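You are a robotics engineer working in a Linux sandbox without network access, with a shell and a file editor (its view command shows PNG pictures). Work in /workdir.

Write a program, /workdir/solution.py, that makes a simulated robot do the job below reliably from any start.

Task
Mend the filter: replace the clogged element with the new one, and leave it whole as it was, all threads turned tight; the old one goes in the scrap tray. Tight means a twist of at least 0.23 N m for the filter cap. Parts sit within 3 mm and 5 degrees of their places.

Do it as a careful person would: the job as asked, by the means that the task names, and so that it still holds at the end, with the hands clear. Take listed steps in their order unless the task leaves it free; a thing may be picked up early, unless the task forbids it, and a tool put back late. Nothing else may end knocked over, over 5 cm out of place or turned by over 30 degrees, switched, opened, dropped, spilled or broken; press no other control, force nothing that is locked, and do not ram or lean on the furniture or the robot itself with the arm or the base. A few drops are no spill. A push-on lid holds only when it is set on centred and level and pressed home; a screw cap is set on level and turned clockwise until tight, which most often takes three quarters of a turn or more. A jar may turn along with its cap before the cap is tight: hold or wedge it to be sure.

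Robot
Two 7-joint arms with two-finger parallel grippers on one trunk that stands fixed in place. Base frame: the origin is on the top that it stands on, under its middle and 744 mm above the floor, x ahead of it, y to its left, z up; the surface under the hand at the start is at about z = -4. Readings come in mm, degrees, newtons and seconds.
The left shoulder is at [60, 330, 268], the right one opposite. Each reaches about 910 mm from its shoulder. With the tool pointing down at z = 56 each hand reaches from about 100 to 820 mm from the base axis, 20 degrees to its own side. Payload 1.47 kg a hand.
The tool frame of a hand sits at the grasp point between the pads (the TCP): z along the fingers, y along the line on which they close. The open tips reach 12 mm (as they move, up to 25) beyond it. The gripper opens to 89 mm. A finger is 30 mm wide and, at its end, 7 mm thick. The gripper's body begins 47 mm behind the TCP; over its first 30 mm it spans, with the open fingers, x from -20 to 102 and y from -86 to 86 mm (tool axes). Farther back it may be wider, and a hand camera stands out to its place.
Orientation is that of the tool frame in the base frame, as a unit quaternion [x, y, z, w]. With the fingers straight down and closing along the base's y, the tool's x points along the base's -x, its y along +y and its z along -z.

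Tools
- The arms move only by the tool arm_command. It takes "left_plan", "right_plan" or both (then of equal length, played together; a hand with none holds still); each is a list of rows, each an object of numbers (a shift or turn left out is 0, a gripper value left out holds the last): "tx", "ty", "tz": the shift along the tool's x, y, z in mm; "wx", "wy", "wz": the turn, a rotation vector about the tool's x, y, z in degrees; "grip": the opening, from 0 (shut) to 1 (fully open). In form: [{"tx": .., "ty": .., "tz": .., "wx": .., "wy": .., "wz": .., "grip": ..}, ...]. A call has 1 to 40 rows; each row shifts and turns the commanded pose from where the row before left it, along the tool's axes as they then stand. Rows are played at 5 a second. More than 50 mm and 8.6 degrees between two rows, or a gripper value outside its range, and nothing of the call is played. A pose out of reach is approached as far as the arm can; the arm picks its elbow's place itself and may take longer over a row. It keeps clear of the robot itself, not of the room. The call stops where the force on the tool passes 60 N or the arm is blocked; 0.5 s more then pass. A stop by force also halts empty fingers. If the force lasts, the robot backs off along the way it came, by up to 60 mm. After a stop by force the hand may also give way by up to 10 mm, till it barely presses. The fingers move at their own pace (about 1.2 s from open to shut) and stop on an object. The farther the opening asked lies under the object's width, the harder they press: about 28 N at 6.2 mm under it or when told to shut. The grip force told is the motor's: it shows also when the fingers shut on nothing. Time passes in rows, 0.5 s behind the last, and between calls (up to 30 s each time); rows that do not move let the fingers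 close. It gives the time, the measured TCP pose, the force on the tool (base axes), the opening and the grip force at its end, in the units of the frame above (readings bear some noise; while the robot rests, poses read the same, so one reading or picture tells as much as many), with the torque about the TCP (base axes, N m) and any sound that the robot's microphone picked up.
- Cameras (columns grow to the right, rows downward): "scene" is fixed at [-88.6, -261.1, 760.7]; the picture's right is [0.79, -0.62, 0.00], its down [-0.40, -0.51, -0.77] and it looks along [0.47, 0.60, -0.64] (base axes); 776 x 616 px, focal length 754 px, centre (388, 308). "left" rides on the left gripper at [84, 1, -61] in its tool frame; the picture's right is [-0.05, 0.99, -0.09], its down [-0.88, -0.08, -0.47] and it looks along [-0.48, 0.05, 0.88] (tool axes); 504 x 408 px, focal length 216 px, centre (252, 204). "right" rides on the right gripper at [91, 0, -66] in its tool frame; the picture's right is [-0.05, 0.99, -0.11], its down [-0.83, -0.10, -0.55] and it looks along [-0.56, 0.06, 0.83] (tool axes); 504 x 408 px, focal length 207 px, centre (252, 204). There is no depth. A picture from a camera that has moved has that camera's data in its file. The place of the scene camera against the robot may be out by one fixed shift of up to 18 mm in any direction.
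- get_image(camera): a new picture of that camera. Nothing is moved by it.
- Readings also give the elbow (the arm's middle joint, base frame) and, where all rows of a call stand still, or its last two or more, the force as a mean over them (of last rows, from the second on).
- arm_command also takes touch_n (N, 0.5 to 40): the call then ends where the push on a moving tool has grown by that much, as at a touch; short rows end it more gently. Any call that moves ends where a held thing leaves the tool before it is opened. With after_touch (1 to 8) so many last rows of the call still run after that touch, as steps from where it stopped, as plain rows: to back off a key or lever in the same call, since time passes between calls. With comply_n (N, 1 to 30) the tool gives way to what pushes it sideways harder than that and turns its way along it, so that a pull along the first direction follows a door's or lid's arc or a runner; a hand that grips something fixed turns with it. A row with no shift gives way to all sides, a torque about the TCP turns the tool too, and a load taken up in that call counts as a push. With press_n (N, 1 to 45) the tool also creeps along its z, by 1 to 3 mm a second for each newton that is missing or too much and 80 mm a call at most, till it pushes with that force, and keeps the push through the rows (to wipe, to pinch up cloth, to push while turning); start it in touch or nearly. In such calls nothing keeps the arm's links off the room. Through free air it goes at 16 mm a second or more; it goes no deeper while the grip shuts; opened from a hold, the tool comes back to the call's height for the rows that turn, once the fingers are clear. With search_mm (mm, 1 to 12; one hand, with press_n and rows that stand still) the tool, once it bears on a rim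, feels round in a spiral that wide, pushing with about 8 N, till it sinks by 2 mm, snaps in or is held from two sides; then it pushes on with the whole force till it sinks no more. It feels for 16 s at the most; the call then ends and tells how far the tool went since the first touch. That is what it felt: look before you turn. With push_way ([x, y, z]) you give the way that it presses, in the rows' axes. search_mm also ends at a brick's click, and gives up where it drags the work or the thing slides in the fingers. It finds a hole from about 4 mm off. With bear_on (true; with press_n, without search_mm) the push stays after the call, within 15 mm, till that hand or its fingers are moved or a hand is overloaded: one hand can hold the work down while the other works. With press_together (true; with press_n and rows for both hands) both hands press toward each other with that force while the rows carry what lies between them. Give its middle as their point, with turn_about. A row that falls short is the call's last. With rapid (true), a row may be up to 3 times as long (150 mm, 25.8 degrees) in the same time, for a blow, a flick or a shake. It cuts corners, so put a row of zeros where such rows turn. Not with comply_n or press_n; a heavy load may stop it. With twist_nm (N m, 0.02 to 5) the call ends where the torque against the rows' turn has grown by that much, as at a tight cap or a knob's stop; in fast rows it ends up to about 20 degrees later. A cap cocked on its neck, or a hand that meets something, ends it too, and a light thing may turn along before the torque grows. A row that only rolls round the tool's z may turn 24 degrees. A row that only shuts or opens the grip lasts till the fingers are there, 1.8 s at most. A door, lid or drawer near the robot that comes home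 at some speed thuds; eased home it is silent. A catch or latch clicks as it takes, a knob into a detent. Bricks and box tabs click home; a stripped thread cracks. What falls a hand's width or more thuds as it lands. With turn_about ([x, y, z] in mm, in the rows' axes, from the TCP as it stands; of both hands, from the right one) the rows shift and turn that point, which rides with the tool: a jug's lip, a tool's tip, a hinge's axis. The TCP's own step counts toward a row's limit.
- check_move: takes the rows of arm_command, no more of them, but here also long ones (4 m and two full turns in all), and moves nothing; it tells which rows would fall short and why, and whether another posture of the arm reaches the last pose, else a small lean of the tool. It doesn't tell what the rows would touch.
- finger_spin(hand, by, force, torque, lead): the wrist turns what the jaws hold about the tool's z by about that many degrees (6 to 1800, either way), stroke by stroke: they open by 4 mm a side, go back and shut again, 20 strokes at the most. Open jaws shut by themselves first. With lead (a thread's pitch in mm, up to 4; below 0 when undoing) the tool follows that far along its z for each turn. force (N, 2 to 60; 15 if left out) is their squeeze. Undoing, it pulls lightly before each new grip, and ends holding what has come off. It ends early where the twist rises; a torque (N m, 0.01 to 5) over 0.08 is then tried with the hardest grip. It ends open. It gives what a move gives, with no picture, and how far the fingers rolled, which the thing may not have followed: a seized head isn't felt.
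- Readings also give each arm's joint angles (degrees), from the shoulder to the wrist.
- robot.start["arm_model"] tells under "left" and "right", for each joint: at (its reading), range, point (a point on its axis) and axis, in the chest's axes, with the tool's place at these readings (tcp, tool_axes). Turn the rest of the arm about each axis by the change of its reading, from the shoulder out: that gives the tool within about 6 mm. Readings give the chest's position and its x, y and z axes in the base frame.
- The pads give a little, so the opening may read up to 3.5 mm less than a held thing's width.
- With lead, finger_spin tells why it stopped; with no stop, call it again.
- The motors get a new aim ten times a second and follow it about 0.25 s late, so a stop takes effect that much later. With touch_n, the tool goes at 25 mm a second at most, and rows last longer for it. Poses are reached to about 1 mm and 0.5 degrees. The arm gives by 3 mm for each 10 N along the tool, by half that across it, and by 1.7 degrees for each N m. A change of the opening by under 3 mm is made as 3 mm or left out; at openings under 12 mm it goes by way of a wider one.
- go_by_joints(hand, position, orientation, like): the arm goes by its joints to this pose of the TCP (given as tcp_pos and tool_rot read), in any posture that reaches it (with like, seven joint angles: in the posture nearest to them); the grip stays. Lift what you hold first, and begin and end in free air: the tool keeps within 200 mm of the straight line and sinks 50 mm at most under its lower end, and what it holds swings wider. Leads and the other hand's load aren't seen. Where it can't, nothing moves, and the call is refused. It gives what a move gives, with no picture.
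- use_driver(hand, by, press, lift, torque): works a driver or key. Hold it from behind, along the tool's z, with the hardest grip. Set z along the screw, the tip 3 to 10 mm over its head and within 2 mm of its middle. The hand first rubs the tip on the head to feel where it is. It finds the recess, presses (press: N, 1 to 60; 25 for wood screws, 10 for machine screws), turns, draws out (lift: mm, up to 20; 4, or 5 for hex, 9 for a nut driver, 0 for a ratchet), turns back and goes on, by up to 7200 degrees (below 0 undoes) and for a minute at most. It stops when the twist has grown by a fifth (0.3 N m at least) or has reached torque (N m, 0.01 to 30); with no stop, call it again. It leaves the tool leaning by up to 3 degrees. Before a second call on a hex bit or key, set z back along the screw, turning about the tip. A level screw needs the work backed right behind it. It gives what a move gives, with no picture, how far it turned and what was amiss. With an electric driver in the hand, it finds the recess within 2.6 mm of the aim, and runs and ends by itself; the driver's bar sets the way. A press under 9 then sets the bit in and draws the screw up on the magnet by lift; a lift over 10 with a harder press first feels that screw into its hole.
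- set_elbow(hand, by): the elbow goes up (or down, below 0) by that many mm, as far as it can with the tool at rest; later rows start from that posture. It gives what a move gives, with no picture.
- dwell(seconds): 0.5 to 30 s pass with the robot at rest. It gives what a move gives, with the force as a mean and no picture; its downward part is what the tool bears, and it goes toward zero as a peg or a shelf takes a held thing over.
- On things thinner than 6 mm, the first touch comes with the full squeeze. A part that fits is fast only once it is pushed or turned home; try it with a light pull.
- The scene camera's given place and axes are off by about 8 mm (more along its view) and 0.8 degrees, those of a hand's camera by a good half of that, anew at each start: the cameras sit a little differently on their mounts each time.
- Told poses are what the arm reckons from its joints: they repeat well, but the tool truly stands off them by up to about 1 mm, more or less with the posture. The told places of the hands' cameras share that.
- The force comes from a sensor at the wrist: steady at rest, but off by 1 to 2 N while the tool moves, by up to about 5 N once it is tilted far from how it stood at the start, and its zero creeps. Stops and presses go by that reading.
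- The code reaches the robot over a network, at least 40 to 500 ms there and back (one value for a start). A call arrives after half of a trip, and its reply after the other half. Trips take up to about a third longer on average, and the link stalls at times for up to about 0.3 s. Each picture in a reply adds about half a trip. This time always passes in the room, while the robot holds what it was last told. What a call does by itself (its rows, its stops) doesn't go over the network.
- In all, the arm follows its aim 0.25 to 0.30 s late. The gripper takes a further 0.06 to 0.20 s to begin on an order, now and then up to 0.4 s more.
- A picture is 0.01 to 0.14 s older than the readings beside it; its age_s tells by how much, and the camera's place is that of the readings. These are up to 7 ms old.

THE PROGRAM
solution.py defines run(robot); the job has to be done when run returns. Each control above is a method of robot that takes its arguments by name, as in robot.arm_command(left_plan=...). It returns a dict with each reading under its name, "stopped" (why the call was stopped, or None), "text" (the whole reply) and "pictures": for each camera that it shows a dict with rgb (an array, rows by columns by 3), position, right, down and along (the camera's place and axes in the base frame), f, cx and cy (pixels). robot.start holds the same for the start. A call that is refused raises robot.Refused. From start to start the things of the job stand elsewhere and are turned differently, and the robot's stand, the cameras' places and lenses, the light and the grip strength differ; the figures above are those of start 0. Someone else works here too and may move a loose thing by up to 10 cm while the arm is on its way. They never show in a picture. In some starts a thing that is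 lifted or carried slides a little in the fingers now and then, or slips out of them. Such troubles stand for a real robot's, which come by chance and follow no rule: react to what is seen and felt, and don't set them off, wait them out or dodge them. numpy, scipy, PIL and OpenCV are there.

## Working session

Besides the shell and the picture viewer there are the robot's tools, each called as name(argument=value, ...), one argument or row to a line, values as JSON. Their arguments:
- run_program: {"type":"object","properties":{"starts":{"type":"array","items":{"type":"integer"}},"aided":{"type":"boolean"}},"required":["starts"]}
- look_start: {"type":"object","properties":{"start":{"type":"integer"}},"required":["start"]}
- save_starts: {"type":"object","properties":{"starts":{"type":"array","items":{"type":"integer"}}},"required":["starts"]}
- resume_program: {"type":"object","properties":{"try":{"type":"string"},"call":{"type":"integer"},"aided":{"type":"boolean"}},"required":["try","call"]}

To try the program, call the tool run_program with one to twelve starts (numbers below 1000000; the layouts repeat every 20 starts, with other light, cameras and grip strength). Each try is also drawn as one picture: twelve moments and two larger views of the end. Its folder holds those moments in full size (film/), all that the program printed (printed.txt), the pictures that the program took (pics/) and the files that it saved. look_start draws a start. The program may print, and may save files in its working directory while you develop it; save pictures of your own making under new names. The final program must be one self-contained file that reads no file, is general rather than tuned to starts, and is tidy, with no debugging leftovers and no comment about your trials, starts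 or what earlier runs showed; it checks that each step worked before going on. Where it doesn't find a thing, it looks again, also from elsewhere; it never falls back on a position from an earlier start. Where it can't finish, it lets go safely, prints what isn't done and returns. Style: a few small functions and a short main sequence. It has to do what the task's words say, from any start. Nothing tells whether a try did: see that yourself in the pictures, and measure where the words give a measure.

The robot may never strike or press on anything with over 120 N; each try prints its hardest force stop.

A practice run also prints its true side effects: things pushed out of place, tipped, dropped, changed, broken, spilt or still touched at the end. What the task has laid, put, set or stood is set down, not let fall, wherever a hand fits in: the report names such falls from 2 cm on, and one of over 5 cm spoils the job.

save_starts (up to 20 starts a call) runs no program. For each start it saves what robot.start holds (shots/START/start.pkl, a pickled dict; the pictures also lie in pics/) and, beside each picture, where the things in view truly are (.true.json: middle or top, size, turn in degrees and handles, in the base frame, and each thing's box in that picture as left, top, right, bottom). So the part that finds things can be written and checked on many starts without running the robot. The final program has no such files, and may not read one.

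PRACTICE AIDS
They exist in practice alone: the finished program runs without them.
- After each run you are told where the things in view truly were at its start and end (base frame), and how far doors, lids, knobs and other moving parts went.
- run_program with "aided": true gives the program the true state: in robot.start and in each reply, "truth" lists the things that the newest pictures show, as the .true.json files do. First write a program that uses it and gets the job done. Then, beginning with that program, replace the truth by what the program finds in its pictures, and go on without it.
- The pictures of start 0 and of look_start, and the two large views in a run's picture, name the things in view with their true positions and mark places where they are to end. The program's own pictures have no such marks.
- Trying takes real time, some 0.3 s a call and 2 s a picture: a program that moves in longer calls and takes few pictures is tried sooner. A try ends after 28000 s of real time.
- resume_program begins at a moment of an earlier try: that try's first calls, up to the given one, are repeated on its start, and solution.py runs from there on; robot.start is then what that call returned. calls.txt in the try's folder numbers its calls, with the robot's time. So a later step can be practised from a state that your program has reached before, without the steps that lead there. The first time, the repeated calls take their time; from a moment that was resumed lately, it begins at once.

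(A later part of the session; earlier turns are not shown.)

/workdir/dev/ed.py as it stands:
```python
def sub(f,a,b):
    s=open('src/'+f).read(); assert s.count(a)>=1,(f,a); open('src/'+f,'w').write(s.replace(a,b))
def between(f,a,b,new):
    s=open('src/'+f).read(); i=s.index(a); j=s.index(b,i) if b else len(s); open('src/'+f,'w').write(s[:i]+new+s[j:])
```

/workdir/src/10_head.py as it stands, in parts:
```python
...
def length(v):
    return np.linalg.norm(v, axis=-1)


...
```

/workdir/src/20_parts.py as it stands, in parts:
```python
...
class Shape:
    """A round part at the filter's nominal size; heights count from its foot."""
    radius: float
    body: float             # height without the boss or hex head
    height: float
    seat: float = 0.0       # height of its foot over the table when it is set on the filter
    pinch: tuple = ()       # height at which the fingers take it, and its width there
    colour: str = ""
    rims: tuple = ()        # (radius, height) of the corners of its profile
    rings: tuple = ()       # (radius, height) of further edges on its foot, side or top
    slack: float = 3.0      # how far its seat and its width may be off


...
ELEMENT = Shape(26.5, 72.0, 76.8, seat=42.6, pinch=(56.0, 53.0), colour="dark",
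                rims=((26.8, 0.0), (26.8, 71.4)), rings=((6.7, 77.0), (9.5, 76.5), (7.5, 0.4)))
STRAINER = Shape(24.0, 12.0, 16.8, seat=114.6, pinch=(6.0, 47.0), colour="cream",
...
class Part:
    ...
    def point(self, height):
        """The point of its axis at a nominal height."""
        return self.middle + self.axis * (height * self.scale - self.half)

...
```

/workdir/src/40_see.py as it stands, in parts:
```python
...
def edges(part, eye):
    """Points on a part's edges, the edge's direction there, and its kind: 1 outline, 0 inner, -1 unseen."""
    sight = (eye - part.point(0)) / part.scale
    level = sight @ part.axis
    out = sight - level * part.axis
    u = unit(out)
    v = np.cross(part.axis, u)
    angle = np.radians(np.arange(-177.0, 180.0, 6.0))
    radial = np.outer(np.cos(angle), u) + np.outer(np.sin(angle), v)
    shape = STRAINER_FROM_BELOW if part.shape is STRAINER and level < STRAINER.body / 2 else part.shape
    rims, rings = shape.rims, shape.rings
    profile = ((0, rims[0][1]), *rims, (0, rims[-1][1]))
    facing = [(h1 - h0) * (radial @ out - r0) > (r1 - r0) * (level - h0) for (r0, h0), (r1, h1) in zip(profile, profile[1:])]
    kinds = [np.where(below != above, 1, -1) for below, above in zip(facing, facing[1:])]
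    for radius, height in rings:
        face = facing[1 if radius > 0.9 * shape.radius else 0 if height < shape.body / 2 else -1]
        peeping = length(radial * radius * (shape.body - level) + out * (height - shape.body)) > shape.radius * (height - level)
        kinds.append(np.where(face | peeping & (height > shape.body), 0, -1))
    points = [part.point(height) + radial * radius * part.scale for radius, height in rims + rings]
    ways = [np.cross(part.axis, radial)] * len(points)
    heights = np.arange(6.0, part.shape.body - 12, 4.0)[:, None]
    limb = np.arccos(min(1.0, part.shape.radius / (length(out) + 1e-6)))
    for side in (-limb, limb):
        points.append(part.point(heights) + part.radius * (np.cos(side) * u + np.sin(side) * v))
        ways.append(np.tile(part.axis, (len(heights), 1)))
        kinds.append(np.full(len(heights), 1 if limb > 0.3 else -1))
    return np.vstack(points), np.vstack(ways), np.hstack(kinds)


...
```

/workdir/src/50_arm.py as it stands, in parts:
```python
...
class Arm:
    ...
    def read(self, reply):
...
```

```bash
cd /workdir && cat src/70_find.py src/80_handle.py src/90_run.py
```

```text
# ---------------------------------------------------------------- looking for things

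def survey(arm, bench):
    """Pictures of the whole table, each time from somewhat other places."""
    recentre(arm, bench, 130)
    arm.grip(OPEN)
    views = []
    for place in ((300, 160, 390), (330, 0, 400), (330, -190, 400), (480, -150, 400)):
        place = place + RANDOM.uniform(-20, 20, 3) * [1, 1, 0]
        arm.go(np.r_[place, arm.azimuth(place) + 130, 12 + RANDOM.uniform(-5, 5)])
        views.append(arm.look())
    return views


def inspect(arm, bench, part):
    """Close pictures of a part from three sides."""
    views, azimuth = [], arm.azimuth(part.middle)
    above = np.r_[part.middle[:2], max(part.middle[2] + part.drop + 80, bench.top + LOOSE + 15)]
    changes = np.array(list(product((0, 50, -50, -100, -150), (0, 50, -50), (0, 40, 80, 140), (0, 20, -20, 40, -40))))
    places = above + changes[:, :3] @ [compass(azimuth), compass(azimuth + 90), UP]
    for side in np.copysign(120, arm.yaw - arm.azimuth(arm.pos)) * np.array([1, 0, -1]):
        poses = np.c_[places, azimuth + side + changes[:, 3], np.zeros(len(places))]
        approach(arm, bench, poses, effort(arm, bench, poses) + abs(changes).sum(axis=1) / 40, gap=0)
        if arm.opening < OPEN - 3:
            arm.grip(OPEN)
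        views.append(arm.look())
    bench.update_bare(views)
    return views


def settled(views, bench, part):
    """A part that seems to stand upright on the table or on its seat does so exactly."""
    rests = [z for z in (bench.top + part.half, bench.seated(part).middle[2]) if abs(z - part.middle[2]) < 2.5]
    upright = refine(views, part.at(np.r_[part.middle[:2], rests or part.middle[2]]), loose=False)
    return upright if part.tilt < 5 or part.tilt < 10 and merit(views, upright) > 0.85 * merit(views, part) else part


def recognise(views, part):
    """The part's pose in close pictures: as believed, or else any pose near there."""
    def both_ways(guess):
        return [guess.at(guess.middle, axis) for axis in (guess.axis, -guess.axis) if part.shape is not CAP or axis[2] > -0.9]

    found = best_fit(views, both_ways(part))
    for axis in (UP, *compass(np.arange(0, 180, 30)), *unit(UP + compass(np.arange(0, 360, 60)))):
        if agreement(views, found) < 0.72:
            near = best_match(views, part, part.middle + RANDOM.normal(0, 7, (1000, 3)), axis)
            found = best_fit(views, [found, *both_ways(near), *both_ways(near.at(near.middle, axis))])
    return found


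def identify(views, bench, part, found):
    """Which part was found; the two elements differ only in their paper."""
    if part.shape is not ELEMENT:
        return part
    return bench.new if amberness(views, found) > (0.11 if part is bench.new else 0.2) else bench.old


def locate(arm, bench, part):
    """Measure where a part is. If it isn't where it was, search in turn round there and on the whole table."""
    for searches in range(6):
        views = inspect(arm, bench, part)
        screened = bench.screened(views, part)
        found = recognise(screened, part)
        if agreement(screened, found) > 0.58 - 0.03 * searches and not bench.buried(part, found.middle):
            which = identify(views, bench, part, found) if searches else part
            which.move_to(settled(screened, bench, found))
            if which is part:
                return
        part.move_to(bench.search(survey(arm, bench) if searches % 2 else views, part))
    raise Mishap(f"the {part.name} isn't to be found")


def calibrate(views, cap, top):
    """Fit the cap's axis and size together with the error of the camera's mount."""
    def model(x):
        views[0].camera.error = x[3:]
        scale = cap.scale + x[2]
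        return cap.at(np.r_[cap.middle[:2] + x[:2], top - scale * (CAP.height - CAP.body / 2)], UP, scale)

    cap = model(np.zeros(9))
    cap = best_match(views, cap, cap.middle + RANDOM.normal(0, 6, (500, 3)) * [1, 1, 0], UP, loose=False)
    return fit(views, model, [10, 10, 0.05, 5, 5, 5, 0.3, 0.3, 0.3], (16, 14, 12, 10, 8, 6, 4, 3, 2, 2, 2))


def measure_filter(arm, bench):
    """Find the filter's axis and size, and the camera's true place, from all round the cap."""
    head = bench.cap.point(CAP.height)
    head[2] = bench.closed = feel(arm, bench, head + 8 * UP)
    views = []
    for yaw, aside, above in ((-120, 0, 130), (-120, -5, 45), (-120, 90, 55), (0, 90, 55), (0, -5, 45),
                              (0, 0, 130), (120, 0, 130), (120, 90, 55), (120, -5, 45)):
        pose = aim(head, arm.azimuth(head) + yaw, 0, [aside, 0, above])
        way = route(arm, bench, pose)
        if arm.reaches(way):
            arm.go(*way)
            views.append(arm.look())
    scale = (head[2] - bench.top) / (CAP.seat - THREAD + CAP.height)
    cap = calibrate(views, bench.cap.at(head, UP, scale), head[2])
    if agreement(views, cap) < 0.5 or abs(cap.scale - scale) > 0.05:
        raise Mishap("the cap doesn't look as it should")
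    bench.set_filter(cap)


# ---------------------------------------------------------------- handling the parts

def tilt_left(upright):
    """The quarter turns by which a held part still lies over when the hand sets it down."""
    return next(tilt for tilt in (0, 90, -90, 180, -180) if -38 <= upright - tilt <= 70)


def grasp(part, yaw, lean):
    """The hand pose that takes a part. A leaning hand takes a disc or the cap's head with its pads' corners."""
    point, reach, upright = part.point(part.pinch[0]), tip_reach(part.width), wrap(lean + part.pitch(yaw))
    if 10 < part.pinch[0] < part.shape.body:
        return aim(point, yaw, lean, [0, 0, reach - 12])
    flat = upright if abs(upright) < 135 else wrap(upright, 180)
    return aim(point, yaw, lean, [-12 * np.clip(flat / 15, -1, 1), 0, reach - 3.5])


def grasps(arm, part, leans=LEANS):
    """All hand poses whose fingers close across the part's axis."""
    azimuth = arm.azimuth(part.middle)
    yaws = [*YAWS] if length(part.axis[:2]) < 0.1 else wrap(heading(part.axis) - azimuth + np.array([0, 180]))
    return [grasp(part, azimuth + yaw, lean) for yaw in yaws if abs(yaw) < 160 for lean in leans]


def handy_places(arm, bench, near, margin):
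    """Free places on the table, the nearest and easiest to reach first."""
    places = bench.free_places(margin)
    if not len(places):
        raise Mishap("there is no free place on the table")
    costs = strain(arm, np.c_[places + 40 * UP, arm.azimuth(places), np.zeros(len(places))]) + apart(places, near) / 150
    return places[np.argsort(costs)]


def close_on(arm, bench, part, pose):
    """Come down round the part and shut the fingers on it."""
    arm.grip(part.width + 20)
    above = aim(pose[:3] + 6 * UP, *pose[3:], 12 * UP)
    arm.go(above, step=5, touch_n=5) or arm.go(pose, step=3, touch_n=5)
    if length(arm.pos - pose[:3]) > 2.5:
        bench.snags.append(pose)
        arm.rise(20)
        raise Mishap(f"the hand met something on its way to the {part.name}")
    if not arm.grips(part):
        raise Mishap(f"the {part.name} isn't between the fingers")


def pick(arm, bench, part, target):
    """Take a part so that it can be stood upright, and so that the arm reaches the target with it."""
    poses, part.fell = grasps(arm, part), False
    costs = effort(arm, bench, poses, part.width + 20, part)
    costs += [abs(tilt_left(wrap(lean + part.pitch(yaw)))) / 15 for *_, yaw, lean in poses]
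    if target and part.tilt < 1:
        there = {lean: effort(arm, bench, grasps(arm, target, [lean]), part.width + 14, target).min() for lean in LEANS}
        costs += [there[lean] for *_, lean in poses]
    close_on(arm, bench, part, approach(arm, bench, poses, costs))
    arm.take(part)


def check_hold(arm):
    """Look at the part in the fingers; returns the picture, with the part covered."""
    hold = arm.hold
    if not arm.grips(hold.part):
        raise Mishap(f"the {hold.part.name} slipped out")
    view = arm.look()
    believed = hold.placed(view.tcp, view.rot)
    seen = best_fit([view], [Hold(hold.part, hold.middle + [x, 0, z], hold.upright + turn).placed(view.tcp, view.rot)
                             for x, z, turn in product((0, -5, 5), (0, -5, 5), (0, -15, 15))])
    upright = wrap(arm.lean + seen.pitch(arm.yaw))
    if (length(view.project(seen.middle) - view.project(believed.middle)) > 3
            or length(seen.middle - believed.middle) > 4 or abs(wrap(upright - hold.upright)) > 5):
        if agreement([view], seen) > max(0.45, agreement([view], believed) + 0.15):
            arm.hold = Hold(hold.part, view.rot.inv().apply(seen.middle - view.tcp) * [1, 0, 1], upright)
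            raise Mishap(f"the {hold.part.name} slid in the fingers")
    return view.cover([believed.surface(2)])


def lower(arm, pose):
    """Lower the held part toward a pose till it rests; returns how far above the pose that was."""
    if not arm.go(raised(pose, 20), step=5, touch_n=6):
        if apart(arm.pose, pose) > 0.7:
            arm.go(raised(pose, 20))
        if not arm.go(raised(pose, -12), step=2, touch_n=7):
            raise Mishap(f"the {arm.hold.part.name} found no rest")
    return arm.pos[2] - pose[2]


def release(arm):
    part = arm.hold.part
    part.move_to(arm.hold.placed(arm.pos, arm.rot))
    arm.hold = None
    arm.grip(arm.opening + 14)
    arm.go(aim(arm.pos + 20 * UP, arm.yaw, arm.lean, 20 * UP), step=8)


def set_down(arm, bench, pose):
    if lower(arm, pose) > (8 if arm.hold.exact else 25):
        bench.snags.append(pose)
        raise Mishap(f"something is in the way of the {arm.hold.part.name}")
    release(arm)


def set_aside(arm, bench):
    """Set the held part on a free place, as upright as it can be; if it lies over, with room to turn it further."""
    hold, tilt = arm.hold, tilt_left(arm.hold.upright)
    part = hold.part
    height = part.radius if abs(tilt) == 90 else part.half if tilt == 0 else part.shape.height * part.scale - part.half
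    places = handy_places(arm, bench, arm.pos, part.radius + 40)
    places = places[:900:9] if tilt or abs(hold.upright) > 25 else places[:150:3]
    poses, *later = ([aim(place + UP * height, arm.azimuth(place) + yaw, lean, hold.middle) for place in places for yaw in YAWS]
                     for lean in ([hold.upright - tilt, min(LEANS), max(LEANS)] if tilt else [hold.upright]))
    costs = sum(effort(arm, bench, some, part.width + 20) for some in (poses, *later)) + apart(np.array(poses), arm.pose) / 200
    pose = approach(arm, bench, poses, costs)
    check_hold(arm)
    set_down(arm, bench, pose)


def carry_to(arm, bench, target):
    """Bring the held part upright over its target; returns the hand's pose there."""
    hold = arm.hold
    poses = [aim(target.middle, arm.azimuth(target.middle) + yaw, hold.upright, hold.middle) for yaw in YAWS]
    return approach(arm, bench, poses, effort(arm, bench, poses, hold.part.width + 14, target))


def push_home(arm, pose):
    """Lower the held part onto its seat. If it catches, push a little harder, then feel round for the hole."""
    gap, slack = lower(arm, pose), arm.hold.part.shape.slack
    for search in (False, True):
        if gap > slack - 1:
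            if search:
                arm.play([{}] * 3, press_n=8, search_mm=4, push_way=arm.rot.inv().apply(-UP).tolist())
            arm.rise(-gap - 8, step=2, touch_n=12)
            gap = arm.pos[2] - pose[2]
    return abs(gap) < slack


def take_head(arm, bench, yaw):
    """Grip the head of the cap on the filter, with the wrist wound to one side."""
    pose = grasp(bench.cap, arm.azimuth(bench.cap.middle) + yaw, 0)
    pose[:2] = bench.housing.middle[:2]
    if length(arm.pos - pose[:3]) > 5:
        return close_on(arm, bench, bench.cap, approach(arm, bench, [pose], [0]))
    arm.grip(bench.cap.width + 20)
    arm.roll(arm.yaw - pose[3])
    arm.go(pose)
    if not arm.grips(bench.cap):
        raise Mishap("the cap isn't between the fingers")


def turn_cap(arm, bench, by, step, twist):
    """Turn the gripped cap along its thread; true if the twist grew by this much."""
    start = arm.yaw
    stopped = arm.roll(by, step, PITCH, twist_nm=twist)
    bench.cap.middle = bench.cap.middle + UP * PITCH * (arm.yaw - start) / 360
    return stopped


def unscrew(arm, bench):
    """Turn the cap stroke by stroke till it follows a light pull; ends holding it."""
    for _ in range(8):
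        take_head(arm, bench, -120)
        if turn_cap(arm, bench, -240, 20, 2.0):
            break
        start = arm.pos
        if not arm.rise(10, step=2, touch_n=6):
            bench.cap.middle = bench.cap.middle + arm.pos - start
            return arm.take(bench.cap)
    raise Mishap("the cap doesn't come off")


def tighten(arm, bench):
    """Turn the cap down till it begins to bind, then slowly on; true if it reaches the closing twist."""
    for _ in range(8):
        take_head(arm, bench, 120)
        if turn_cap(arm, bench, 240, 12, 0.12):
            take_head(arm, bench, 120)
            for _ in range(25):
                if turn_cap(arm, bench, 8, 0.5, max(TIGHT - max(arm.twist, 0), 0.05)):
                    return True
    return False


# ---------------------------------------------------------------- the steps
# A step is called again and again till it answers DONE, or BACK to have the step before it checked.

DONE, BACK = 1, -1


def park_left_arm(arm, bench):
    """Lift the left hand and swing it out to its own side, with the elbow away from the work."""
    arm.robot.arm_command(left_plan=[{"tz": -20}] * 3)
    place = [295, 737, 400] + RANDOM.uniform(-10, 10, 3)
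    reply = arm.robot.go_by_joints(hand="left", position=place.tolist(), orientation=attitude(180).as_quat().tolist(),
                                   like=[-150, 0, 90, 90, 0, 90, 120])
    if length(reply["left_tcp_pos"] - place) < 50:
        return DONE


def take_stock(arm, bench):
    """Find the table, the filter, the new element and the tray."""
    arm.camera.error = np.zeros(6)
    views = survey(arm, bench)
    bench.chart(views)
    middles = CELLS[~bench.bulky] + UP * (bench.top + CAP.seat - THREAD + CAP.body / 2)
    bench.set_filter(best_match(views, bench.cap, middles, UP, loose=False))
    bench.new.move_to(bench.search(views, bench.new))
    bench.top = feel(arm, bench, handy_places(arm, bench, bench.cap.middle, 70)[0])
    measure_filter(arm, bench)
    bench.chart(views)
    bench.new.move_to(bench.search(views, bench.new))
    return DONE


def take_off(arm, bench, part):
    """Take a part off the filter and stand it on the table."""
    if not arm.hold:
        locate(arm, bench, part)
        if part.tilt < 1 and abs(part.point(0)[2] - bench.top) < 3:
            return DONE
        if part is bench.cap and part.tilt < 1 and apart(part.middle, bench.housing.middle) < 4:
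            unscrew(arm, bench)
        else:
            pick(arm, bench, part, None)
    set_aside(arm, bench)


def scrap(arm, bench, part):
    """Stand a part in the scrap tray."""
    def target():
        return part.at(bench.tray[0] + UP * part.half)

    if not arm.hold:
        locate(arm, bench, part)
        if tray_depth(part.surface(), *bench.tray).min() > 0 and not part.fell:
            return DONE
        pick(arm, bench, part, target())
    if not arm.hold.exact:
        return set_aside(arm, bench)
    planned = target()
    pose = carry_to(arm, bench, planned)
    if not bench.find_tray([check_hold(arm)]):
        set_aside(arm, bench)
        bench.find_tray(survey(arm, bench))
    elif apart(target().middle, planned.middle) < 20:
        set_down(arm, bench, pose)


def install(arm, bench, part):
    """Set a part on its seat in the filter."""
    target = bench.seated(part)
    if not arm.hold:
        locate(arm, bench, part)
        if part.tilt < 1 and all(abs(part.middle - target.middle) < [2, 2, part.shape.slack]) and not part.fell:
            return DONE
        if bench.shaken and apart(part.middle, target.middle) > 70:
            return BACK
        pick(arm, bench, part, target)
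    if not arm.hold.exact:
        return set_aside(arm, bench)
    pose = carry_to(arm, bench, target)
    check_hold(arm)
    if not push_home(arm, pose):
        raise Mishap(f"the {part.name} didn't go home")
    release(arm)


def screw_on(arm, bench):
    """Tighten the cap and feel that it is as far down as it was; if not, take it off again."""
    tight = tighten(arm, bench)
    arm.grip(bench.cap.width + 20)
    arm.rise(40)
    if tight and feel(arm, bench, bench.cap.point(CAP.height)) < bench.closed + 1:
        return DONE
    print("Trying again: the cap didn't run down its thread")
    bench.shaken = True
    locate(arm, bench, bench.cap)
    unscrew(arm, bench)
    arm.hold.exact = False
    return BACK


def withdraw(arm, bench):
    """Set down what is held, on a free place or else straight below, and lift the open hand clear."""
    if arm.hold:
        with suppress(Mishap):
            set_aside(arm, bench)
    if arm.hold:
        arm.rise(bench.top - arm.pos[2], step=5, touch_n=6)
        release(arm)
    recentre(arm, bench)
    arm.grip(OPEN)
    return DONE


# ---------------------------------------------------------------- the job

def regain(arm, bench):
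    """After a mishap: expect a lost part under the hand, doubt a held one, and free empty fingers."""
    if arm.hold and arm.grips(arm.hold.part):
        arm.hold.exact = False
        return
    if arm.hold:
        part, arm.hold = arm.hold.part, None
        on_table = part.at(np.r_[arm.pos[:2], bench.top + part.half])
        part.move_to(on_table if apart(arm.pos, bench.housing.middle) > 60 else bench.seated(part))
        part.fell = True
    arm.grip(arm.opening + 14)


def work(arm, bench, steps):
    """Go through the steps, starting anew after each mishap; returns those that stay undone."""
    done, deadline = 0, arm.time + 400 * len(steps)
    for _ in range(10 * len(steps)):
        if done == len(steps) or arm.time > deadline:
            break
        _, step, *parts = steps[done]
        try:
            answer = step(arm, bench, *parts)
            done += answer or 0
            bench.shaken &= answer != DONE
        except (Mishap, arm.robot.Refused) as trouble:
            print(f"Trying again: {trouble}")
            bench.shaken = True
            with suppress(Mishap):
                regain(arm, bench)
    return [step[0] for step in steps[done:]]


def run(robot):
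    arm, bench = Arm(robot), Bench()
    undone = work(arm, bench, [
        ("move the left arm aside", park_left_arm),
        ("find the filter, the new element and the tray", take_stock),
        ("take off the cap", take_off, bench.cap),
        ("take off the retainer", take_off, bench.retainer),
        ("take off the strainer", take_off, bench.strainer),
        ("put the clogged element in the scrap tray", scrap, bench.old),
        ("fit the new element", install, bench.new),
        ("refit the strainer", install, bench.strainer),
        ("refit the retainer", install, bench.retainer),
        ("set the cap on", install, bench.cap),
        ("screw the cap tight", screw_on)])
    undone += work(arm, bench, [("lift the hand clear", withdraw)])
    print("Not done: " + "; ".join(undone) if undone else "The filter is mended.")
```

```bash
cd /workdir && ls; ls dev runs | head -150; cat dev/mk.sh dev/ed.py dev/slip.py dev/scen.py dev/ev.sh dev/lg.sh; cat dev/hook.py 2>/dev/null
```

```text
bak
dev
pics
runs
shots
solution.py
src
start0
dev:
a1.py
cal.pkl
cal2.pkl
cal3.pkl
col.py
e1.py
e2.py
e3.py
e4.py
e5.py
e6.py
e7.py
ed.py
ev.sh
hook.py
inj.py
jt.sh
lg.sh
lib0.py
lying.pkl
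mk.sh
mkset.py
mont.py
off.py
pk.py
scen.py
slip.py
smoke.py
st.py
t1.py
t10.py
t11.py
t12.py
t13.py
t14.py
t15.py
t16.py
t17.py
t18.py
t19.py
t2.py
t20.py
t3.py
t4.py
t5.py
t6.py
t7.py
t8.py
t9.py

runs:
008_start21
010_start0
010_start1
010_start11
010_start12
010_start13
010_start15
010_start17
010_start2
010_start3
010_start4
010_start6
010_start9
012_start0
012_start12
012_start2
012_start33
013_start33
015_start12
015_start2
017_start1
017_start11
017_start13
017_start15
017_start17
017_start3
017_start4
017_start5
017_start7
017_start9
018_start0
018_start1
018_start10
018_start14
018_start16
018_start18
018_start19
018_start2
018_start6
018_start8
019_start0
019_start10
019_start11
019_start13
019_start16
019_start18
019_start19
019_start2
019_start3
019_start5
019_start6
019_start7
020_start19
cd /workdir; cat src/*.py dev/hook.py "$@" > solution.py && python -c "import solution"; rm -f log.txt; python -m pyflakes solution.py 2>/dev/null | head; date
def sub(f,a,b):
    s=open('src/'+f).read(); assert s.count(a)>=1,(f,a); open('src/'+f,'w').write(s.replace(a,b))
def between(f,a,b,new):
    s=open('src/'+f).read(); i=s.index(a); j=s.index(b,i) if b else len(s); open('src/'+f,'w').write(s[:i]+new+s[j:])

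# random slips while a part is lifted or carried
_S = {'rng': None, 'at': None, 'n': 0}
_take = Arm.take
def _take2(self, part):
    _take(self, part)
    if _S['rng'] is None: _S['rng'] = np.random.default_rng(int(abs(self.camera.place[0]) * 1e4) + SEED)
    r = _S['rng']
    _S['at'] = r.uniform(*WHEN) if self.hold.exact and _S['n'] < MAXN and r.random() < PSLIP else None
Arm.take = _take2
_play = Arm.play
def _play2(self, rows, **guard):
    if self.hold and _S['at'] is not None and 'approach' in _where() and len(rows) <= 40:
        k = int(_S['at'] / 0.2)
        if k < len(rows):
            _S['at'] = None; _S['n'] += 1
            rows = [dict(r) for r in rows[:max(k, 0) + 3]]; rows[max(k, 0)]['grip'] = min((self.opening + 14) / OPEN, 1)
            self.read(self.robot.arm_command(right_plan=rows))
            log('!! INJECT slip', self.hold.part.name, self.pos)
            raise Mishap('injected slip of the ' + self.hold.part.name)
        _S['at'] -= 0.2 * len(rows) + 0.3
    return _play(self, rows, **guard)
Arm.play = _play2
_regain = regain
def regain(arm, bench):
    _S['m'] = _S.get('m', 0) + 1
    if _S['m'] - _S['n'] > 9 or arm.time > 2600: raise RuntimeError('dev abort')
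    _regain(arm, bench)
_locate = locate
def locate(*a):
    try: return _locate(*a)
    except Mishap as e:
        if 'to be found' in str(e): _S['m'] = _S.get('m', 0) + 4
        raise
SEED, WHEN, MAXN, PSLIP = 0, (2.0, 6.0), 4, 0.6
# events of a run, short
grep -E '^(##|!!)' runs/$1/log.txt | grep -v '## located' | sed -E 's/## (agree )?(persist\.)?//; s/ s [0-9.]+//; s/\.0([],])/\1/g; s/ +/ /g' | uniq | cut -c1-150
# calls from..to of a run
awk -v a=$2 -v b=$3 '$1+0==a{p=1} $1+0>b{p=0} p' runs/$1/log.txt | grep -v 'every row is in reach' | sed -E 's/right hand would fall short//; s/stopped in row/STOP/; s/\(right hand\)//' | cut -c1-${4:-170}

# ---- dev recorder
import pickle as _pk, sys as _sys, time as _time
_LOG = open('log.txt', 'w'); TRUTH = {}
np.set_printoptions(precision=2, suppress=True, linewidth=200)
_print = print
def log(*a): _print(*a, file=_LOG); _LOG.flush()
def _where():
    f = _sys._getframe(2); out = []
    while f and f.f_code.co_name != 'run':
        if f.f_code.co_name not in ('play', 'go', 'look', '<lambda>', '<listcomp>', 'wrapped', 'work'): out.append(f.f_code.co_name)
        f = f.f_back
    return '.'.join(out[::-1][-3:])
class _Rec:
    def __init__(s, robot):
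        s._r = robot; s.start = robot.start; s.Refused = robot.Refused; s.n = 0; s.last = robot.start; s._upd(robot.start)
        _pk.dump({k: v for k, v in robot.start.items()}, open('start.pk', 'wb'))
    def _upd(s, r):
        for o in r.get('truth', []): TRUTH[o['name']] = o
    def __getattr__(s, name):
        def call(**k):
            r = getattr(s._r, name)(**k); s.n += 1; s._upd(r); w = _where()
            if name == 'get_image':
                p = dict(r['pictures'][k['camera']]); p.update(truth=dict(TRUTH), width=s.last['right_gripper_width'], side=k['camera'], tcp=np.array(s.last['right_tcp_pos']), rot=s.last['right_tool_rot'])
                _pk.dump(p, open(f'{s.n:03d}_{w}.pkl', 'wb')); log(s.n, w, 'PIC')
            elif name == 'check_move': log(s.n, w, 'CHECK', r['text'][:200].replace('\n', ' '))
            else:
                s.last = r
                extra = {k: str(v)[:150] for k, v in r.items() if not k.startswith(('left_', 'right_', 'chest', 'stopped in', 'right joints', 'left joints')) and k not in ('t', 'text', 'pictures', 'truth', 'stopped', 'arm_model')}
                log(s.n, w, 't', r['t'], r['right_tcp_pos'], 'F', r['right_force'], 'Tz', r['right_wrist_torque'][2], 'w', r['right_gripper_width'], r['right_gripper_force'], 'j', np.round(r['right_joint angles']).astype(int).tolist(), (r['stopped'] or '')[:60], extra or '')
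            return r
        return call
_NAMES = {'cap': 'filter cap'}
def _true(part):
    for k, o in TRUTH.items():
        if part.name in k and 'centre' in o: return o
def _say(tag, part, *more):
    o = _true(part)
    if part.middle is None: return log('##', tag, part.name, None)
    log('##', tag, part.name, 'foot', part.point(0), 'tilt %.1f s %.3f' % (part.tilt, part.scale), *more, '| true', o and (o['centre'][:2], o['foot_top_z'], o['tilt']))
def _wrap(name, after):
    f = globals()[name]
    def wrapped(*a, **k):
        r = f(*a, **k); after(r, *a); return r
    globals()[name] = wrapped
_wrap('agreement', lambda r, views, part: 'recognise' in _where() or _say('agree ' + _where(), part, 'A %.2f' % r))
_wrap('locate', lambda r, arm, bench, part: _say('located', part))
_wrap('take_stock', lambda r, arm, bench: (_say('stock', bench.cap, 'top', bench.top, 'cam', arm.camera.error), _say('stock', bench.new)))
_wrap('lower', lambda r, arm, pose: log('## lower', round(r, 2), arm.pos - pose[:3]))
_wrap('feel', lambda r, *a: log('## feel', round(r, 2)))
def _map(r, arm, bench, *a):
    h = bench.heights(); im = np.dstack([bench.bare * 120, bench.bare * 120 + np.sqrt(h) * 9 * ~bench.bulky, bench.bare * 120 + np.sqrt(h) * 7]).astype(np.uint8)
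    cv2.imwrite(f'map{arm.robot.n:03d}.png', im)
_wrap('handy_places', _map)
def print(*a): _print(*a); log('!!', *a)
_run = run
def run(robot):
    try: _run(_Rec(robot))
    except Exception as e:
        import traceback; log(traceback.format_exc()); _print('CRASH', repr(e)[:200])
```

```bash
cd /workdir && cat dev/t8.py dev/t13.py dev/t19.py dev/t20.py dev/t10.py dev/smoke.py
```

```text
# flip margins on recorded inspect triples
exec(open('/workdir/dev/off.py').read())
import re
USE_LOG=False
SH={'cap':CAP,'retainer':RETAINER,'strainer':STRAINER,'clogged element':ELEMENT,'new element':ELEMENT}
def arr(s): return np.array(s.split(),float)
def triples(d):
    cam=camera_of(d); fs=sorted(glob.glob(d+'/*.pkl'),key=lambda f:int(f.split('/')[-1].split('_')[0])); View(load(fs[0]),cam,89); pend=[]; b=Bench()
    byn={int(f.split('/')[-1].split('_')[0]):f for f in fs}
    for l in open(d+'/log.txt'):
        if l.startswith('## stock cap'):
            cam.error=arr(re.search(r'cam \[(.*?)\]',l)[1]); b.top=float(re.search(r'top (\S+)',l)[1]); s=float(re.search(r' s (\S+)',l)[1])
            b.housing.move_to(b.housing.at(np.r_[arr(re.search(r'foot \[(.*?)\]',l)[1])[:2],b.top+36*s],UP,s))
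        if 'inspect PIC' in l: pend.append(int(l.split()[0]))
        m=re.match(r'## agree \S*locate (.*) foot \[(.*?)\]',l)
        if m:
            if any(n not in byn for n in pend): return
            ps=[load(byn[n]) for n in pend]; n=pend[0]; pend=[]
            o=[o for k,o in ps[-1]['truth'].items() if m[1] in k][0]
            part=Part(m[1],SH[m[1]],None,UP,s); part.middle=np.array(o['centre'],float)-UP*(part.shape.height-part.shape.body)*s/2*np.cos(np.radians(o['tilt']))
            o=dict(o,foot=arr(m[2]),A=float(re.search(r' A (\S+)',l)[1]),seen_tilt=float(re.search(r'tilt (\S+)',l)[1]))
            if USE_LOG and (o['A']<.6 or apart(o['foot'],part.middle)>60): part.middle=o['foot']+UP*part.half*np.cos(np.radians(o['seen_tilt']))
            yield n,b,part,o,b.screened([View(p,cam,p['width']) for p in ps],part)
if __name__=='__main__':
  for d in sorted(glob.glob('/workdir/runs/'+sys.argv[1]+'*')):
    for n,b,part,o,views in triples(d):
        if 5<o['tilt']<175: continue
        r=[refine(views,part.at(part.middle,s*UP)) for s in (1,-1)]
        print(d[-7:],n,part.name,o['tilt'],np.round([np.dot(support(views,p),[1,-.35]) for p in r]),np.array([agreement(views,p) for p in r]))
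import sys; A=sys.argv; __name__='x'
exec(open('/workdir/dev/t8.py').read()); USE_LOG=True
for d in sorted(glob.glob('/workdir/runs/'+A[1]+'*')):
    good={}; k=0
    for n,b,part,o,views in triples(d):
        if n>520: break
        f=recognise(views,part) if o['A']<.6 or o['seen_tilt']>8 else refine(views,part)
        a=agreement(views,f); l=likeness(views,f,f.middle[None],f.axis[None])[0]
        ok=length(f.middle-o['centre'])<12 or o['A']>.65
        if ok: good.setdefault(part.name[:3],[]).append((round(a,2),round(l,2)))
        if ok and a<.65: print('   LOW',n,part.name,f.middle,f.axis,'%.2f %.2f'%(a,l))
        if not ok: print('   WRONG',b.buried(f,f.middle),n,part.name,f.middle,'%.2f %.2f'%(a,l))
    print(d[-11:],{k:(np.min(v,0).tolist()) for k,v in good.items()})
import sys; A=sys.argv; __name__='x'
exec(open('/workdir/dev/t8.py').read())
C={(r,n):(m,a) for r,n,m,a in load('/workdir/dev/lying.pkl')}
for r in sorted({k[0] for k in C}):
  for n,b,part,o,views in triples('/workdir/runs/019_start'+r):
    if (r,n) not in C: continue
    m,a=C[r,n]; t=(np.array(o['centre'])-m)@a; a=a*np.sign(t)
    f,g=[refine(views,part.at(m,s*a)) for s in(1,-1)]
    print(r,n,part.name[:3],'t %.1f'%abs(t),'A %.2f %.2f  merit %.1f  same pose %.1f'%(agreement(views,f),agreement(views,g),merit(views,f)-merit(views,g),merit(views,f)-merit(views,f.at(f.middle,-f.axis))),[round((v.eye-m)@a) for v in views],np.round(np.subtract(support(views,f),support(views,g))))
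import sys; A=sys.argv; __name__='x'
exec(open('/workdir/dev/t8.py').read())
for d in sorted(glob.glob('/workdir/runs/'+A[1]+'*')):
  out=[]
  for n,b,part,o,views in triples(d):
    if part.shape is not ELEMENT or o['A']<.6 or o['tilt'] not in (0,180) or apart(part.middle,o['foot'])>8 or len(out)>5 and o['tilt']==0: continue
    a=UP*(1 if o['tilt']==0 else -1); f,g=[refine(views,part.at(part.middle,s*a)) for s in(1,-1)]
    out.append('%s%.2f/%d/%.1f'%('F'*(o['tilt']>0),agreement(views,f),merit(views,f)-merit(views,g),f.middle[2]-part.middle[2]))
  if out: print(d[-11:],' '.join(out))
import sys; A=sys.argv; __name__='x'
exec(open('/workdir/dev/t8.py').read())
ims=[]
for n,b,part,o,views in triples('/workdir/runs/'+A[1]):
    if n<int(A[2]): continue
    print(n,o)
    f=recognise(views,part); print(f.middle,f.axis,f.tilt,agreement(views,f))
    for v in views: ims.append(overlay(v,[f],(140,90,360,290),2))
    for v in views:
        c=np.clip((v.colours[part.shape.colour]+1)/4*255,0,255).astype(np.uint8)[90:290,140:360]
        ims.append(np.dstack([cv2.resize(c,None,fx=2,fy=2)]*3))
    break
sheet(ims,3)
# crude fake robot: only meant to run through the code paths
exec(open('/workdir/dev/off.py').read())
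import builtins, symtable
def names(t):
    for s in t.get_symbols():
        if s.is_global() and s.is_referenced() and s.get_name() not in globals() and not hasattr(builtins,s.get_name()): print('UNDEFINED',s.get_name(),t.get_name())
    for c in t.get_children(): names(c)
names(symtable.symtable(src,'s','exec'))
D='/workdir/runs/015_start2'; PS=[load(f) for f in sorted(glob.glob(D+'/*.pkl'))[:14]]
rng=np.random.default_rng(int(sys.argv[1]) if len(sys.argv)>1 else 0)
def frames():
    f=sys._getframe(1); out={}
    while f: out.setdefault(f.f_code.co_name,f.f_locals); f=f.f_back
    return out
class Fake:
    class Refused(Exception): pass
    def __init__(s):
        s.start=load(D+'/start.pk'); s.r=dict(s.start); s.cam=camera_of(D); s.k=0; s.n=0
        s.p=np.array(s.r['right_tcp_pos']); s.R=Rotation.from_quat(s.r['right_tool_rot']); s.yaw=180
    def out(s,stop=None):
        s.n+=1; j=[0,0,0,90,0,60,heading(s.p-[60,-330,0])-s.yaw]
        s.r.update({'right_tcp_pos':list(s.p),'right_tool_rot':s.R.as_quat(),'stopped':stop,'right_joint angles':j,'text':'every row is in reach'}); return dict(s.r)
    def check_move(s,right_plan): assert len(right_plan)<=40; return s.out()
    def dwell(s,seconds): return s.out()
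    def go_by_joints(s,hand,position,orientation,like=None):
        s.r["left_tcp_pos"]=position
        if hand=='right': s.p=np.array(position); s.R=Rotation.from_quat(orientation); s.yaw=like[0]-like[6]
        return s.out()
    def arm_command(s,right_plan=[{}],**g):
        F=frames(); assert 0<len(right_plan)<=40
        for i,r in enumerate(right_plan):
            t=np.array([r.get(k,0) for k in('tx','ty','tz')],float); w=np.array([r.get(k,0) for k in('wx','wy','wz')],float)
            assert length(t)<=50 and (length(w)<=8.6 or length(w)<=24 and not w[:2].any())
            s.p=s.p+s.R.apply(t); s.R=s.R*Rotation.from_rotvec(w,degrees=True); s.yaw+=wrap(heading(s.R.apply([0,1,0]))+90-s.yaw)
            if 'grip' in r:
                assert 0<=r['grip']<=1
                s.r['right_gripper_width']=F['grips']['part'].width*(rng.random()>.08) if 'grips' in F else r['grip']*89
            if 'touch_n' in g and 'feel' in F and s.p[2]<24.3+(-5 if apart(s.p,np.array([240,88,0]))>40 else 166.7 if 'take_stock' in F else 164): return s.out('asked')
            if 'touch_n' in g and 'lower' in F and s.p[2]<F['lower']['pose'][2]+1+5*(rng.random()<.08): return s.out('asked')
        return s.out('asked' if ('twist_nm' in g and g['twist_nm']<1 or 'unscrew' in F and 'rise' in F) and rng.random()<.5 else None)
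    def get_image(s,camera):
        F=frames()
        if 'survey' in F: s.k+=1; p=PS[(s.k-1)%4]
        else:
            A=s.R.apply(s.cam.axes); p=dict(PS[13],position=s.p+s.R.apply(s.cam.place),right=A[0],down=A[1],along=A[2])
        return dict(s.out(),pictures={'right':p})
def over(name,g):
    f=globals()[name]; globals()[name]=lambda *a,**k: g(f(*a,**k),*a,**k)
_fit=fit
fit=lambda views,model,spread,reaches=0: (_fit(views,model,spread,(3,)),model(np.zeros(len(spread))))[1]
_bm=best_match
best_match=lambda views,part,m,a,loose=True: _bm(views,part,m,a,loose) if 'take_stock' in frames() and 'calibrate' not in frames() else part
over('agreement',lambda r,*a: .9 if rng.random()>.08 or 'take_stock' in frames() else .1)
over('best_fit',lambda r,v,g,*a: g[0].at(g[0].middle,UP if rng.random()>.1 or g[0].shape is CAP else compass(40.)) if 'locate' in frames() else g[0])
_ft=Bench.find_tray
Bench.find_tray=lambda s,v: _ft(s,v) if len(v)==4 else rng.random()>.3
R=Fake(); run(R); print(R.n,'calls')
```

```bash
cd /workdir && cp -r src bak/src3 && cat dev/off.py && python - <<'E'
exec(open('dev/ed.py').read())
sub('20_parts.py','''    slack: float = 3.0 ''','''    boss: tuple = ()        # (radius, height) of edges that show only against the background
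    slack: float = 3.0 ''')
sub('20_parts.py','rings=((6.7, 77.0), (9.5, 76.5), (7.5, 0.4)))','rings=((6.7, 77.0), (7.5, 0.4)), boss=((9.5, 76.5),))')
between('40_see.py','    for radius, height in rings:','    ways = [np.cross','''    for radius, height in shape.rings:
        face = 1 if radius > 0.9 * shape.radius else 0 if height < shape.body / 2 else -1
        kinds.append(np.where(facing[face], 0, -1))
    for radius, height in shape.boss:
        on_top = (radial * radius * (shape.body - level) + out * (height - shape.body)) / (height - level)
        kinds.append(np.where(length(on_top) > shape.radius, 0, -1))
    points = [part.point(height) + radial * radius * part.scale for radius, height in rims + shape.rings + shape.boss]
''')
sub('40_see.py','    rims, rings = shape.rims, shape.rings\n','    rims = shape.rims\n')
E
time python dev/t19.py; time python dev/t20.py 019
```

```text
import pickle,glob,sys,types
src=''.join(open(f).read() for f in sorted(glob.glob('/workdir/src/*.py')))
exec(src)
def load(f): return pickle.load(open(f,'rb'))
def old_camera(d):
    ps=[load(f) for f in sorted(glob.glob(d+'/*.pkl'))]
    ps=[p for p in ps if p['side']=='right']
    c=types.SimpleNamespace()
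    c.place=np.median([Rotation.from_quat(p['rot']).inv().apply(p['position']-p['tcp']) for p in ps],0)
    c.axes=np.median([Rotation.from_quat(p['rot']).inv().apply([p['right'],p['down'],p['along']]) for p in ps],0)
    c.table=np.median(ps[0]['rgb'][:180].reshape(-1,3),0).astype(np.float32); c.error=np.zeros(6)
    return c
def overlay(view, parts, box=(140,70,360,310), sc=3, extra=None, label=''):
    im=np.clip((view.rgb/1.6)**.7*255,0,255).astype(np.uint8)
    im=cv2.resize(im[box[1]:box[3],box[0]:box[2]],None,fx=sc,fy=sc,interpolation=cv2.INTER_CUBIC)
    m=cv2.resize(view.clear[box[1]:box[3],box[0]:box[2]],None,fx=sc,fy=sc,interpolation=cv2.INTER_NEAREST).astype(np.uint8)
    cv2.drawContours(im,cv2.findContours(m,cv2.RETR_LIST,cv2.CHAIN_APPROX_NONE)[0],-1,(0,120,255),1)
    for part in parts:
        P,_,k=edges(part,view.eye)
        for uv,kk in zip((view.project(P)-box[:2]+.5)*sc-.5,k):
            if kk>=0: cv2.circle(im,tuple(uv.round().astype(int).tolist()),1,(0,255,0) if kk else (255,255,0),-1)
    if extra is not None:
        for uv in (view.project(extra)-box[:2]+.5)*sc-.5: cv2.circle(im,tuple(uv.round().astype(int).tolist()),1,(255,0,255),-1)
    cv2.putText(im,label,(3,14),0,.5,(255,255,0),1)
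    return im
def sheet(ims,cols,out='/workdir/pics/t.png'):
    while len(ims)%cols: ims=ims+[ims[0]*0]
    cv2.imwrite(out,np.vstack([np.hstack(ims[i:i+cols]) for i in range(0,len(ims),cols)])[:,:,::-1])
np.set_printoptions(precision=2,suppress=True,linewidth=200)
class FakeRobot:
    def __init__(s,d): s.start=load(d+'/start.pk')
def camera_of(d): return Arm(FakeRobot(d)).camera
0 408 new t 2.2 A 0.80 0.68  merit 29.1  same pose 30.0 [-81, 1, -52] [ 17. -34.]
0 431 new t 2.4 A 0.81 0.65  merit 58.8  same pose 58.4 [-48, 91, -62] [ 54. -14.]
0 470 new t 2.0 A 0.83 0.78  merit 40.0  same pose 63.0 [67, 23, -86] [56. 46.]
10 296 clo t 1.9 A 0.74 0.59  merit 49.7  same pose 65.5 [72, -51, -73] [ 39. -31.]
10 323 clo t 2.2 A 0.88 0.68  merit 42.6  same pose 78.4 [-57, -29, 90] [ 22. -60.]
13 390 new t 1.2 A 0.80 0.72  merit 39.1  same pose 49.2 [-74, 55, 26] [46. 19.]
13 412 new t 1.2 A 0.77 0.66  merit 45.8  same pose 50.4 [-52, 56, 4] [48.  7.]
13 444 new t 2.8 A 0.79 0.77  merit 37.2  same pose 54.0 [64, 36, -74] [62. 72.]
13 504 new t 1.5 A 0.80 0.75  merit 22.4  same pose 32.9 [66, -3, -124] [28. 16.]
13 523 new t 2.1 A 0.79 0.75  merit 16.8  same pose 33.6 [69, -2, -124] [21. 11.]
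13 557 new t 3.3 A 0.76 0.71  merit 31.2  same pose 35.0 [67, 37, -71] [42. 30.]
3 320 new t 2.1 A 0.77 0.77  merit 18.2  same pose 45.7 [-88, 22, 66] [35. 48.]
3 341 new t 2.5 A 0.75 0.75  merit 13.7  same pose 30.4 [-91, 20, 65] [28. 40.]
3 519 new t 2.6 A 0.58 0.52  merit 20.2  same pose 28.5 [23, -41, -135] [20.  0.]
3 541 new t 2.2 A 0.84 0.79  merit 34.9  same pose 54.9 [62, 11, -92] [49. 40.]
7 236 clo t 1.9 A 0.79 0.68  merit 48.0  same pose 62.2 [83, -52, 13] [53. 15.]
7 256 clo t 2.0 A 0.82 0.72  merit 32.6  same pose 54.9 [87, -47, 15] [32. -2.]
7 304 clo t 2.2 A 0.88 0.76  merit 21.0  same pose 32.5 [-71, -13, 90] [  8. -37.]
/019_start0 0.82/29/-0.2 0.86/36/0.2 0.84/30/0.9 0.95/42/0.3 0.96/39/0.1 0.84/32/0.6
019_start10 0.87/39/0.6 0.93/32/0.7 0.95/39/0.8 0.90/35/1.3 0.84/34/1.4 0.91/42/0.7
019_start11 0.86/35/0.1 0.93/20/0.8 0.93/39/0.5 0.91/36/0.1 0.92/35/0.2 0.89/31/0.3
019_start13 0.84/33/0.8 0.85/35/1.2 0.92/42/0.2 0.90/41/0.2 0.86/40/0.7 0.92/41/0.1
/019_start3 0.88/33/0.6 0.85/33/0.8 0.92/39/-0.3 0.85/37/1.2 F0.87/38/-1.1 F0.88/53/-0.6 F0.87/40/-0.6 F0.85/42/-0.7 F0.86/44/-0.8
/019_start6 0.83/36/-0.3 0.88/35/1.1 0.88/34/0.1 0.90/37/-0.1
/019_start7 0.83/15/0.6 0.96/38/0.2 0.96/37/0.3 0.97/39/0.3 0.89/40/0.2 0.93/38/0.3
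real	0m6.452s
user	0m5.088s
sys	0m0.448s

real	0m9.813s
user	0m8.812s
sys	0m0.471s
```

```bash
cd /workdir && python dev/t20.py 018; python dev/t20.py 017; cat dev/t16.py; python dev/t16.py strainer 019 | tail -20
```

```text
/018_start0 0.82/32/-0.2 0.83/31/0.5 0.91/39/0.4 0.90/36/0.4 0.84/31/0.7 0.93/41/0.2
/018_start1 0.84/36/0.3 0.91/33/0.2 0.96/39/0.3 0.90/35/0.6 0.91/30/0.6
018_start10 0.82/35/0.5 0.83/33/1.1 0.90/41/0.8 0.85/34/0.7
018_start14 0.86/36/0.3 0.85/38/0.6 0.91/47/0.4 0.92/36/0.4 0.93/38/0.4
018_start16 0.78/6/1.2 0.93/36/0.6 0.83/29/0.5 0.81/20/0.5 0.89/37/-0.1 0.80/6/0.7
018_start18 0.83/31/0.3 0.87/29/1.2 0.92/36/0.2 0.87/34/0.2 0.89/30/0.6
018_start19 0.79/25/0.7
/018_start6 0.79/30/-0.3 0.88/37/0.8 0.90/34/0.7 0.89/32/-0.3
/018_start8 0.83/31/0.2 0.82/31/0.4 0.93/36/0.6 0.88/28/0.1
/017_start1 0.84/27/0.5 0.93/40/0.6 0.96/43/0.4 0.89/32/0.8
017_start11 0.84/31/0.3 0.94/18/0.3 0.94/38/0.4 0.90/36/0.2
017_start13 0.82/32/1.5 0.88/28/1.1 0.93/40/0.2 0.95/33/0.4 0.90/38/0.8
017_start15 0.87/36/0.7 0.92/31/0.6 0.95/18/0.6 0.92/36/0.7
017_start17 0.85/32/0.4 0.91/37/0.6 0.95/31/0.2 0.91/30/0.2
/017_start3 0.82/29/1.3 0.85/37/1.4 0.93/38/-0.1 0.83/21/0.8
/017_start4 0.85/26/0.7 0.92/28/0.4 0.91/26/0.8 0.86/28/0.8
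/017_start5 0.85/36/0.2 0.91/37/0.2 0.94/40/-0.5 0.88/35/-0.6 0.92/33/-0.8
/017_start7 0.85/20/1.1 0.91/34/-0.0 0.96/34/0.2 0.87/27/0.6
/017_start9 0.82/32/0.1 0.89/36/0.9 0.95/35/0.5 0.90/32/-0.2
# flip margins
import sys; A=sys.argv; __name__='x'
exec(open('/workdir/dev/t8.py').read())
for d in sorted(glob.glob('/workdir/runs/'+A[2]+'*')):
  out=[]
  for n,b,part,o,views in triples(d):
    if A[1] not in part.name or o['A']<.6 or len(out)>7: continue
    if A[1]=='element' and o['seen_tilt']<20: continue
    if length(part.middle-o['foot'])>45 or A[1]!='element' and apart(part.middle,o['foot'])>8: part.middle=o['foot']+UP*6*np.cos(np.radians(o['seen_tilt']))
    f=recognise(views,part); g=refine(views,f.at(f.middle,-f.axis))
    out.append('%d:%d/%d %.2f %.2f'%(n,o['tilt'],f.tilt,agreement(views,f),agreement(views,g)))
  if out: print(d[-11:],' | '.join(out))
/019_start0 238:0/0 0.85 0.71 | 266:0/1 0.88 0.69 | 534:0/0 0.91 0.67 | 559:0/0 0.85 0.69
019_start10 237:0/0 0.89 0.74 | 264:0/0 0.89 0.72 | 484:0/0 0.89 0.71 | 515:180/179 0.88 0.82 | 534:180/179 0.87 0.81 | 564:180/179 0.84 0.76 | 594:180/179 0.85 0.76 | 636:180/179 0.84 0.73
019_start11 225:0/0 0.91 0.76 | 251:0/0 0.91 0.73 | 331:0/0 0.89 0.74 | 384:0/179 0.84 0.76 | 404:0/179 0.83 0.75 | 453:180/179 0.85 0.76 | 471:180/179 0.83 0.75 | 510:180/179 0.82 0.74
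019_start13 151:0/0 0.91 0.72 | 177:0/0 0.92 0.73 | 624:0/0 0.90 0.72 | 649:0/0 0.92 0.74
/019_start3 213:0/0 0.86 0.70 | 241:0/0 0.89 0.72 | 610:0/0 0.89 0.71 | 631:180/179 0.83 0.75 | 651:180/179 0.84 0.74 | 691:180/179 0.84 0.74 | 712:180/179 0.85 0.73 | 752:180/179 0.83 0.74
/019_start6 193:0/0 0.87 0.70 | 225:0/0 0.86 0.72 | 308:0/0 0.87 0.74 | 333:0/0 0.88 0.73
/019_start7 162:0/0 0.93 0.69 | 193:0/0 0.91 0.71 | 453:0/0 0.93 0.70 | 475:180/178 0.91 0.79 | 497:180/179 0.89 0.80 | 533:159/179 0.85 0.73 | 556:159/177 0.88 0.79 | 577:180/179 0.88 0.79
```

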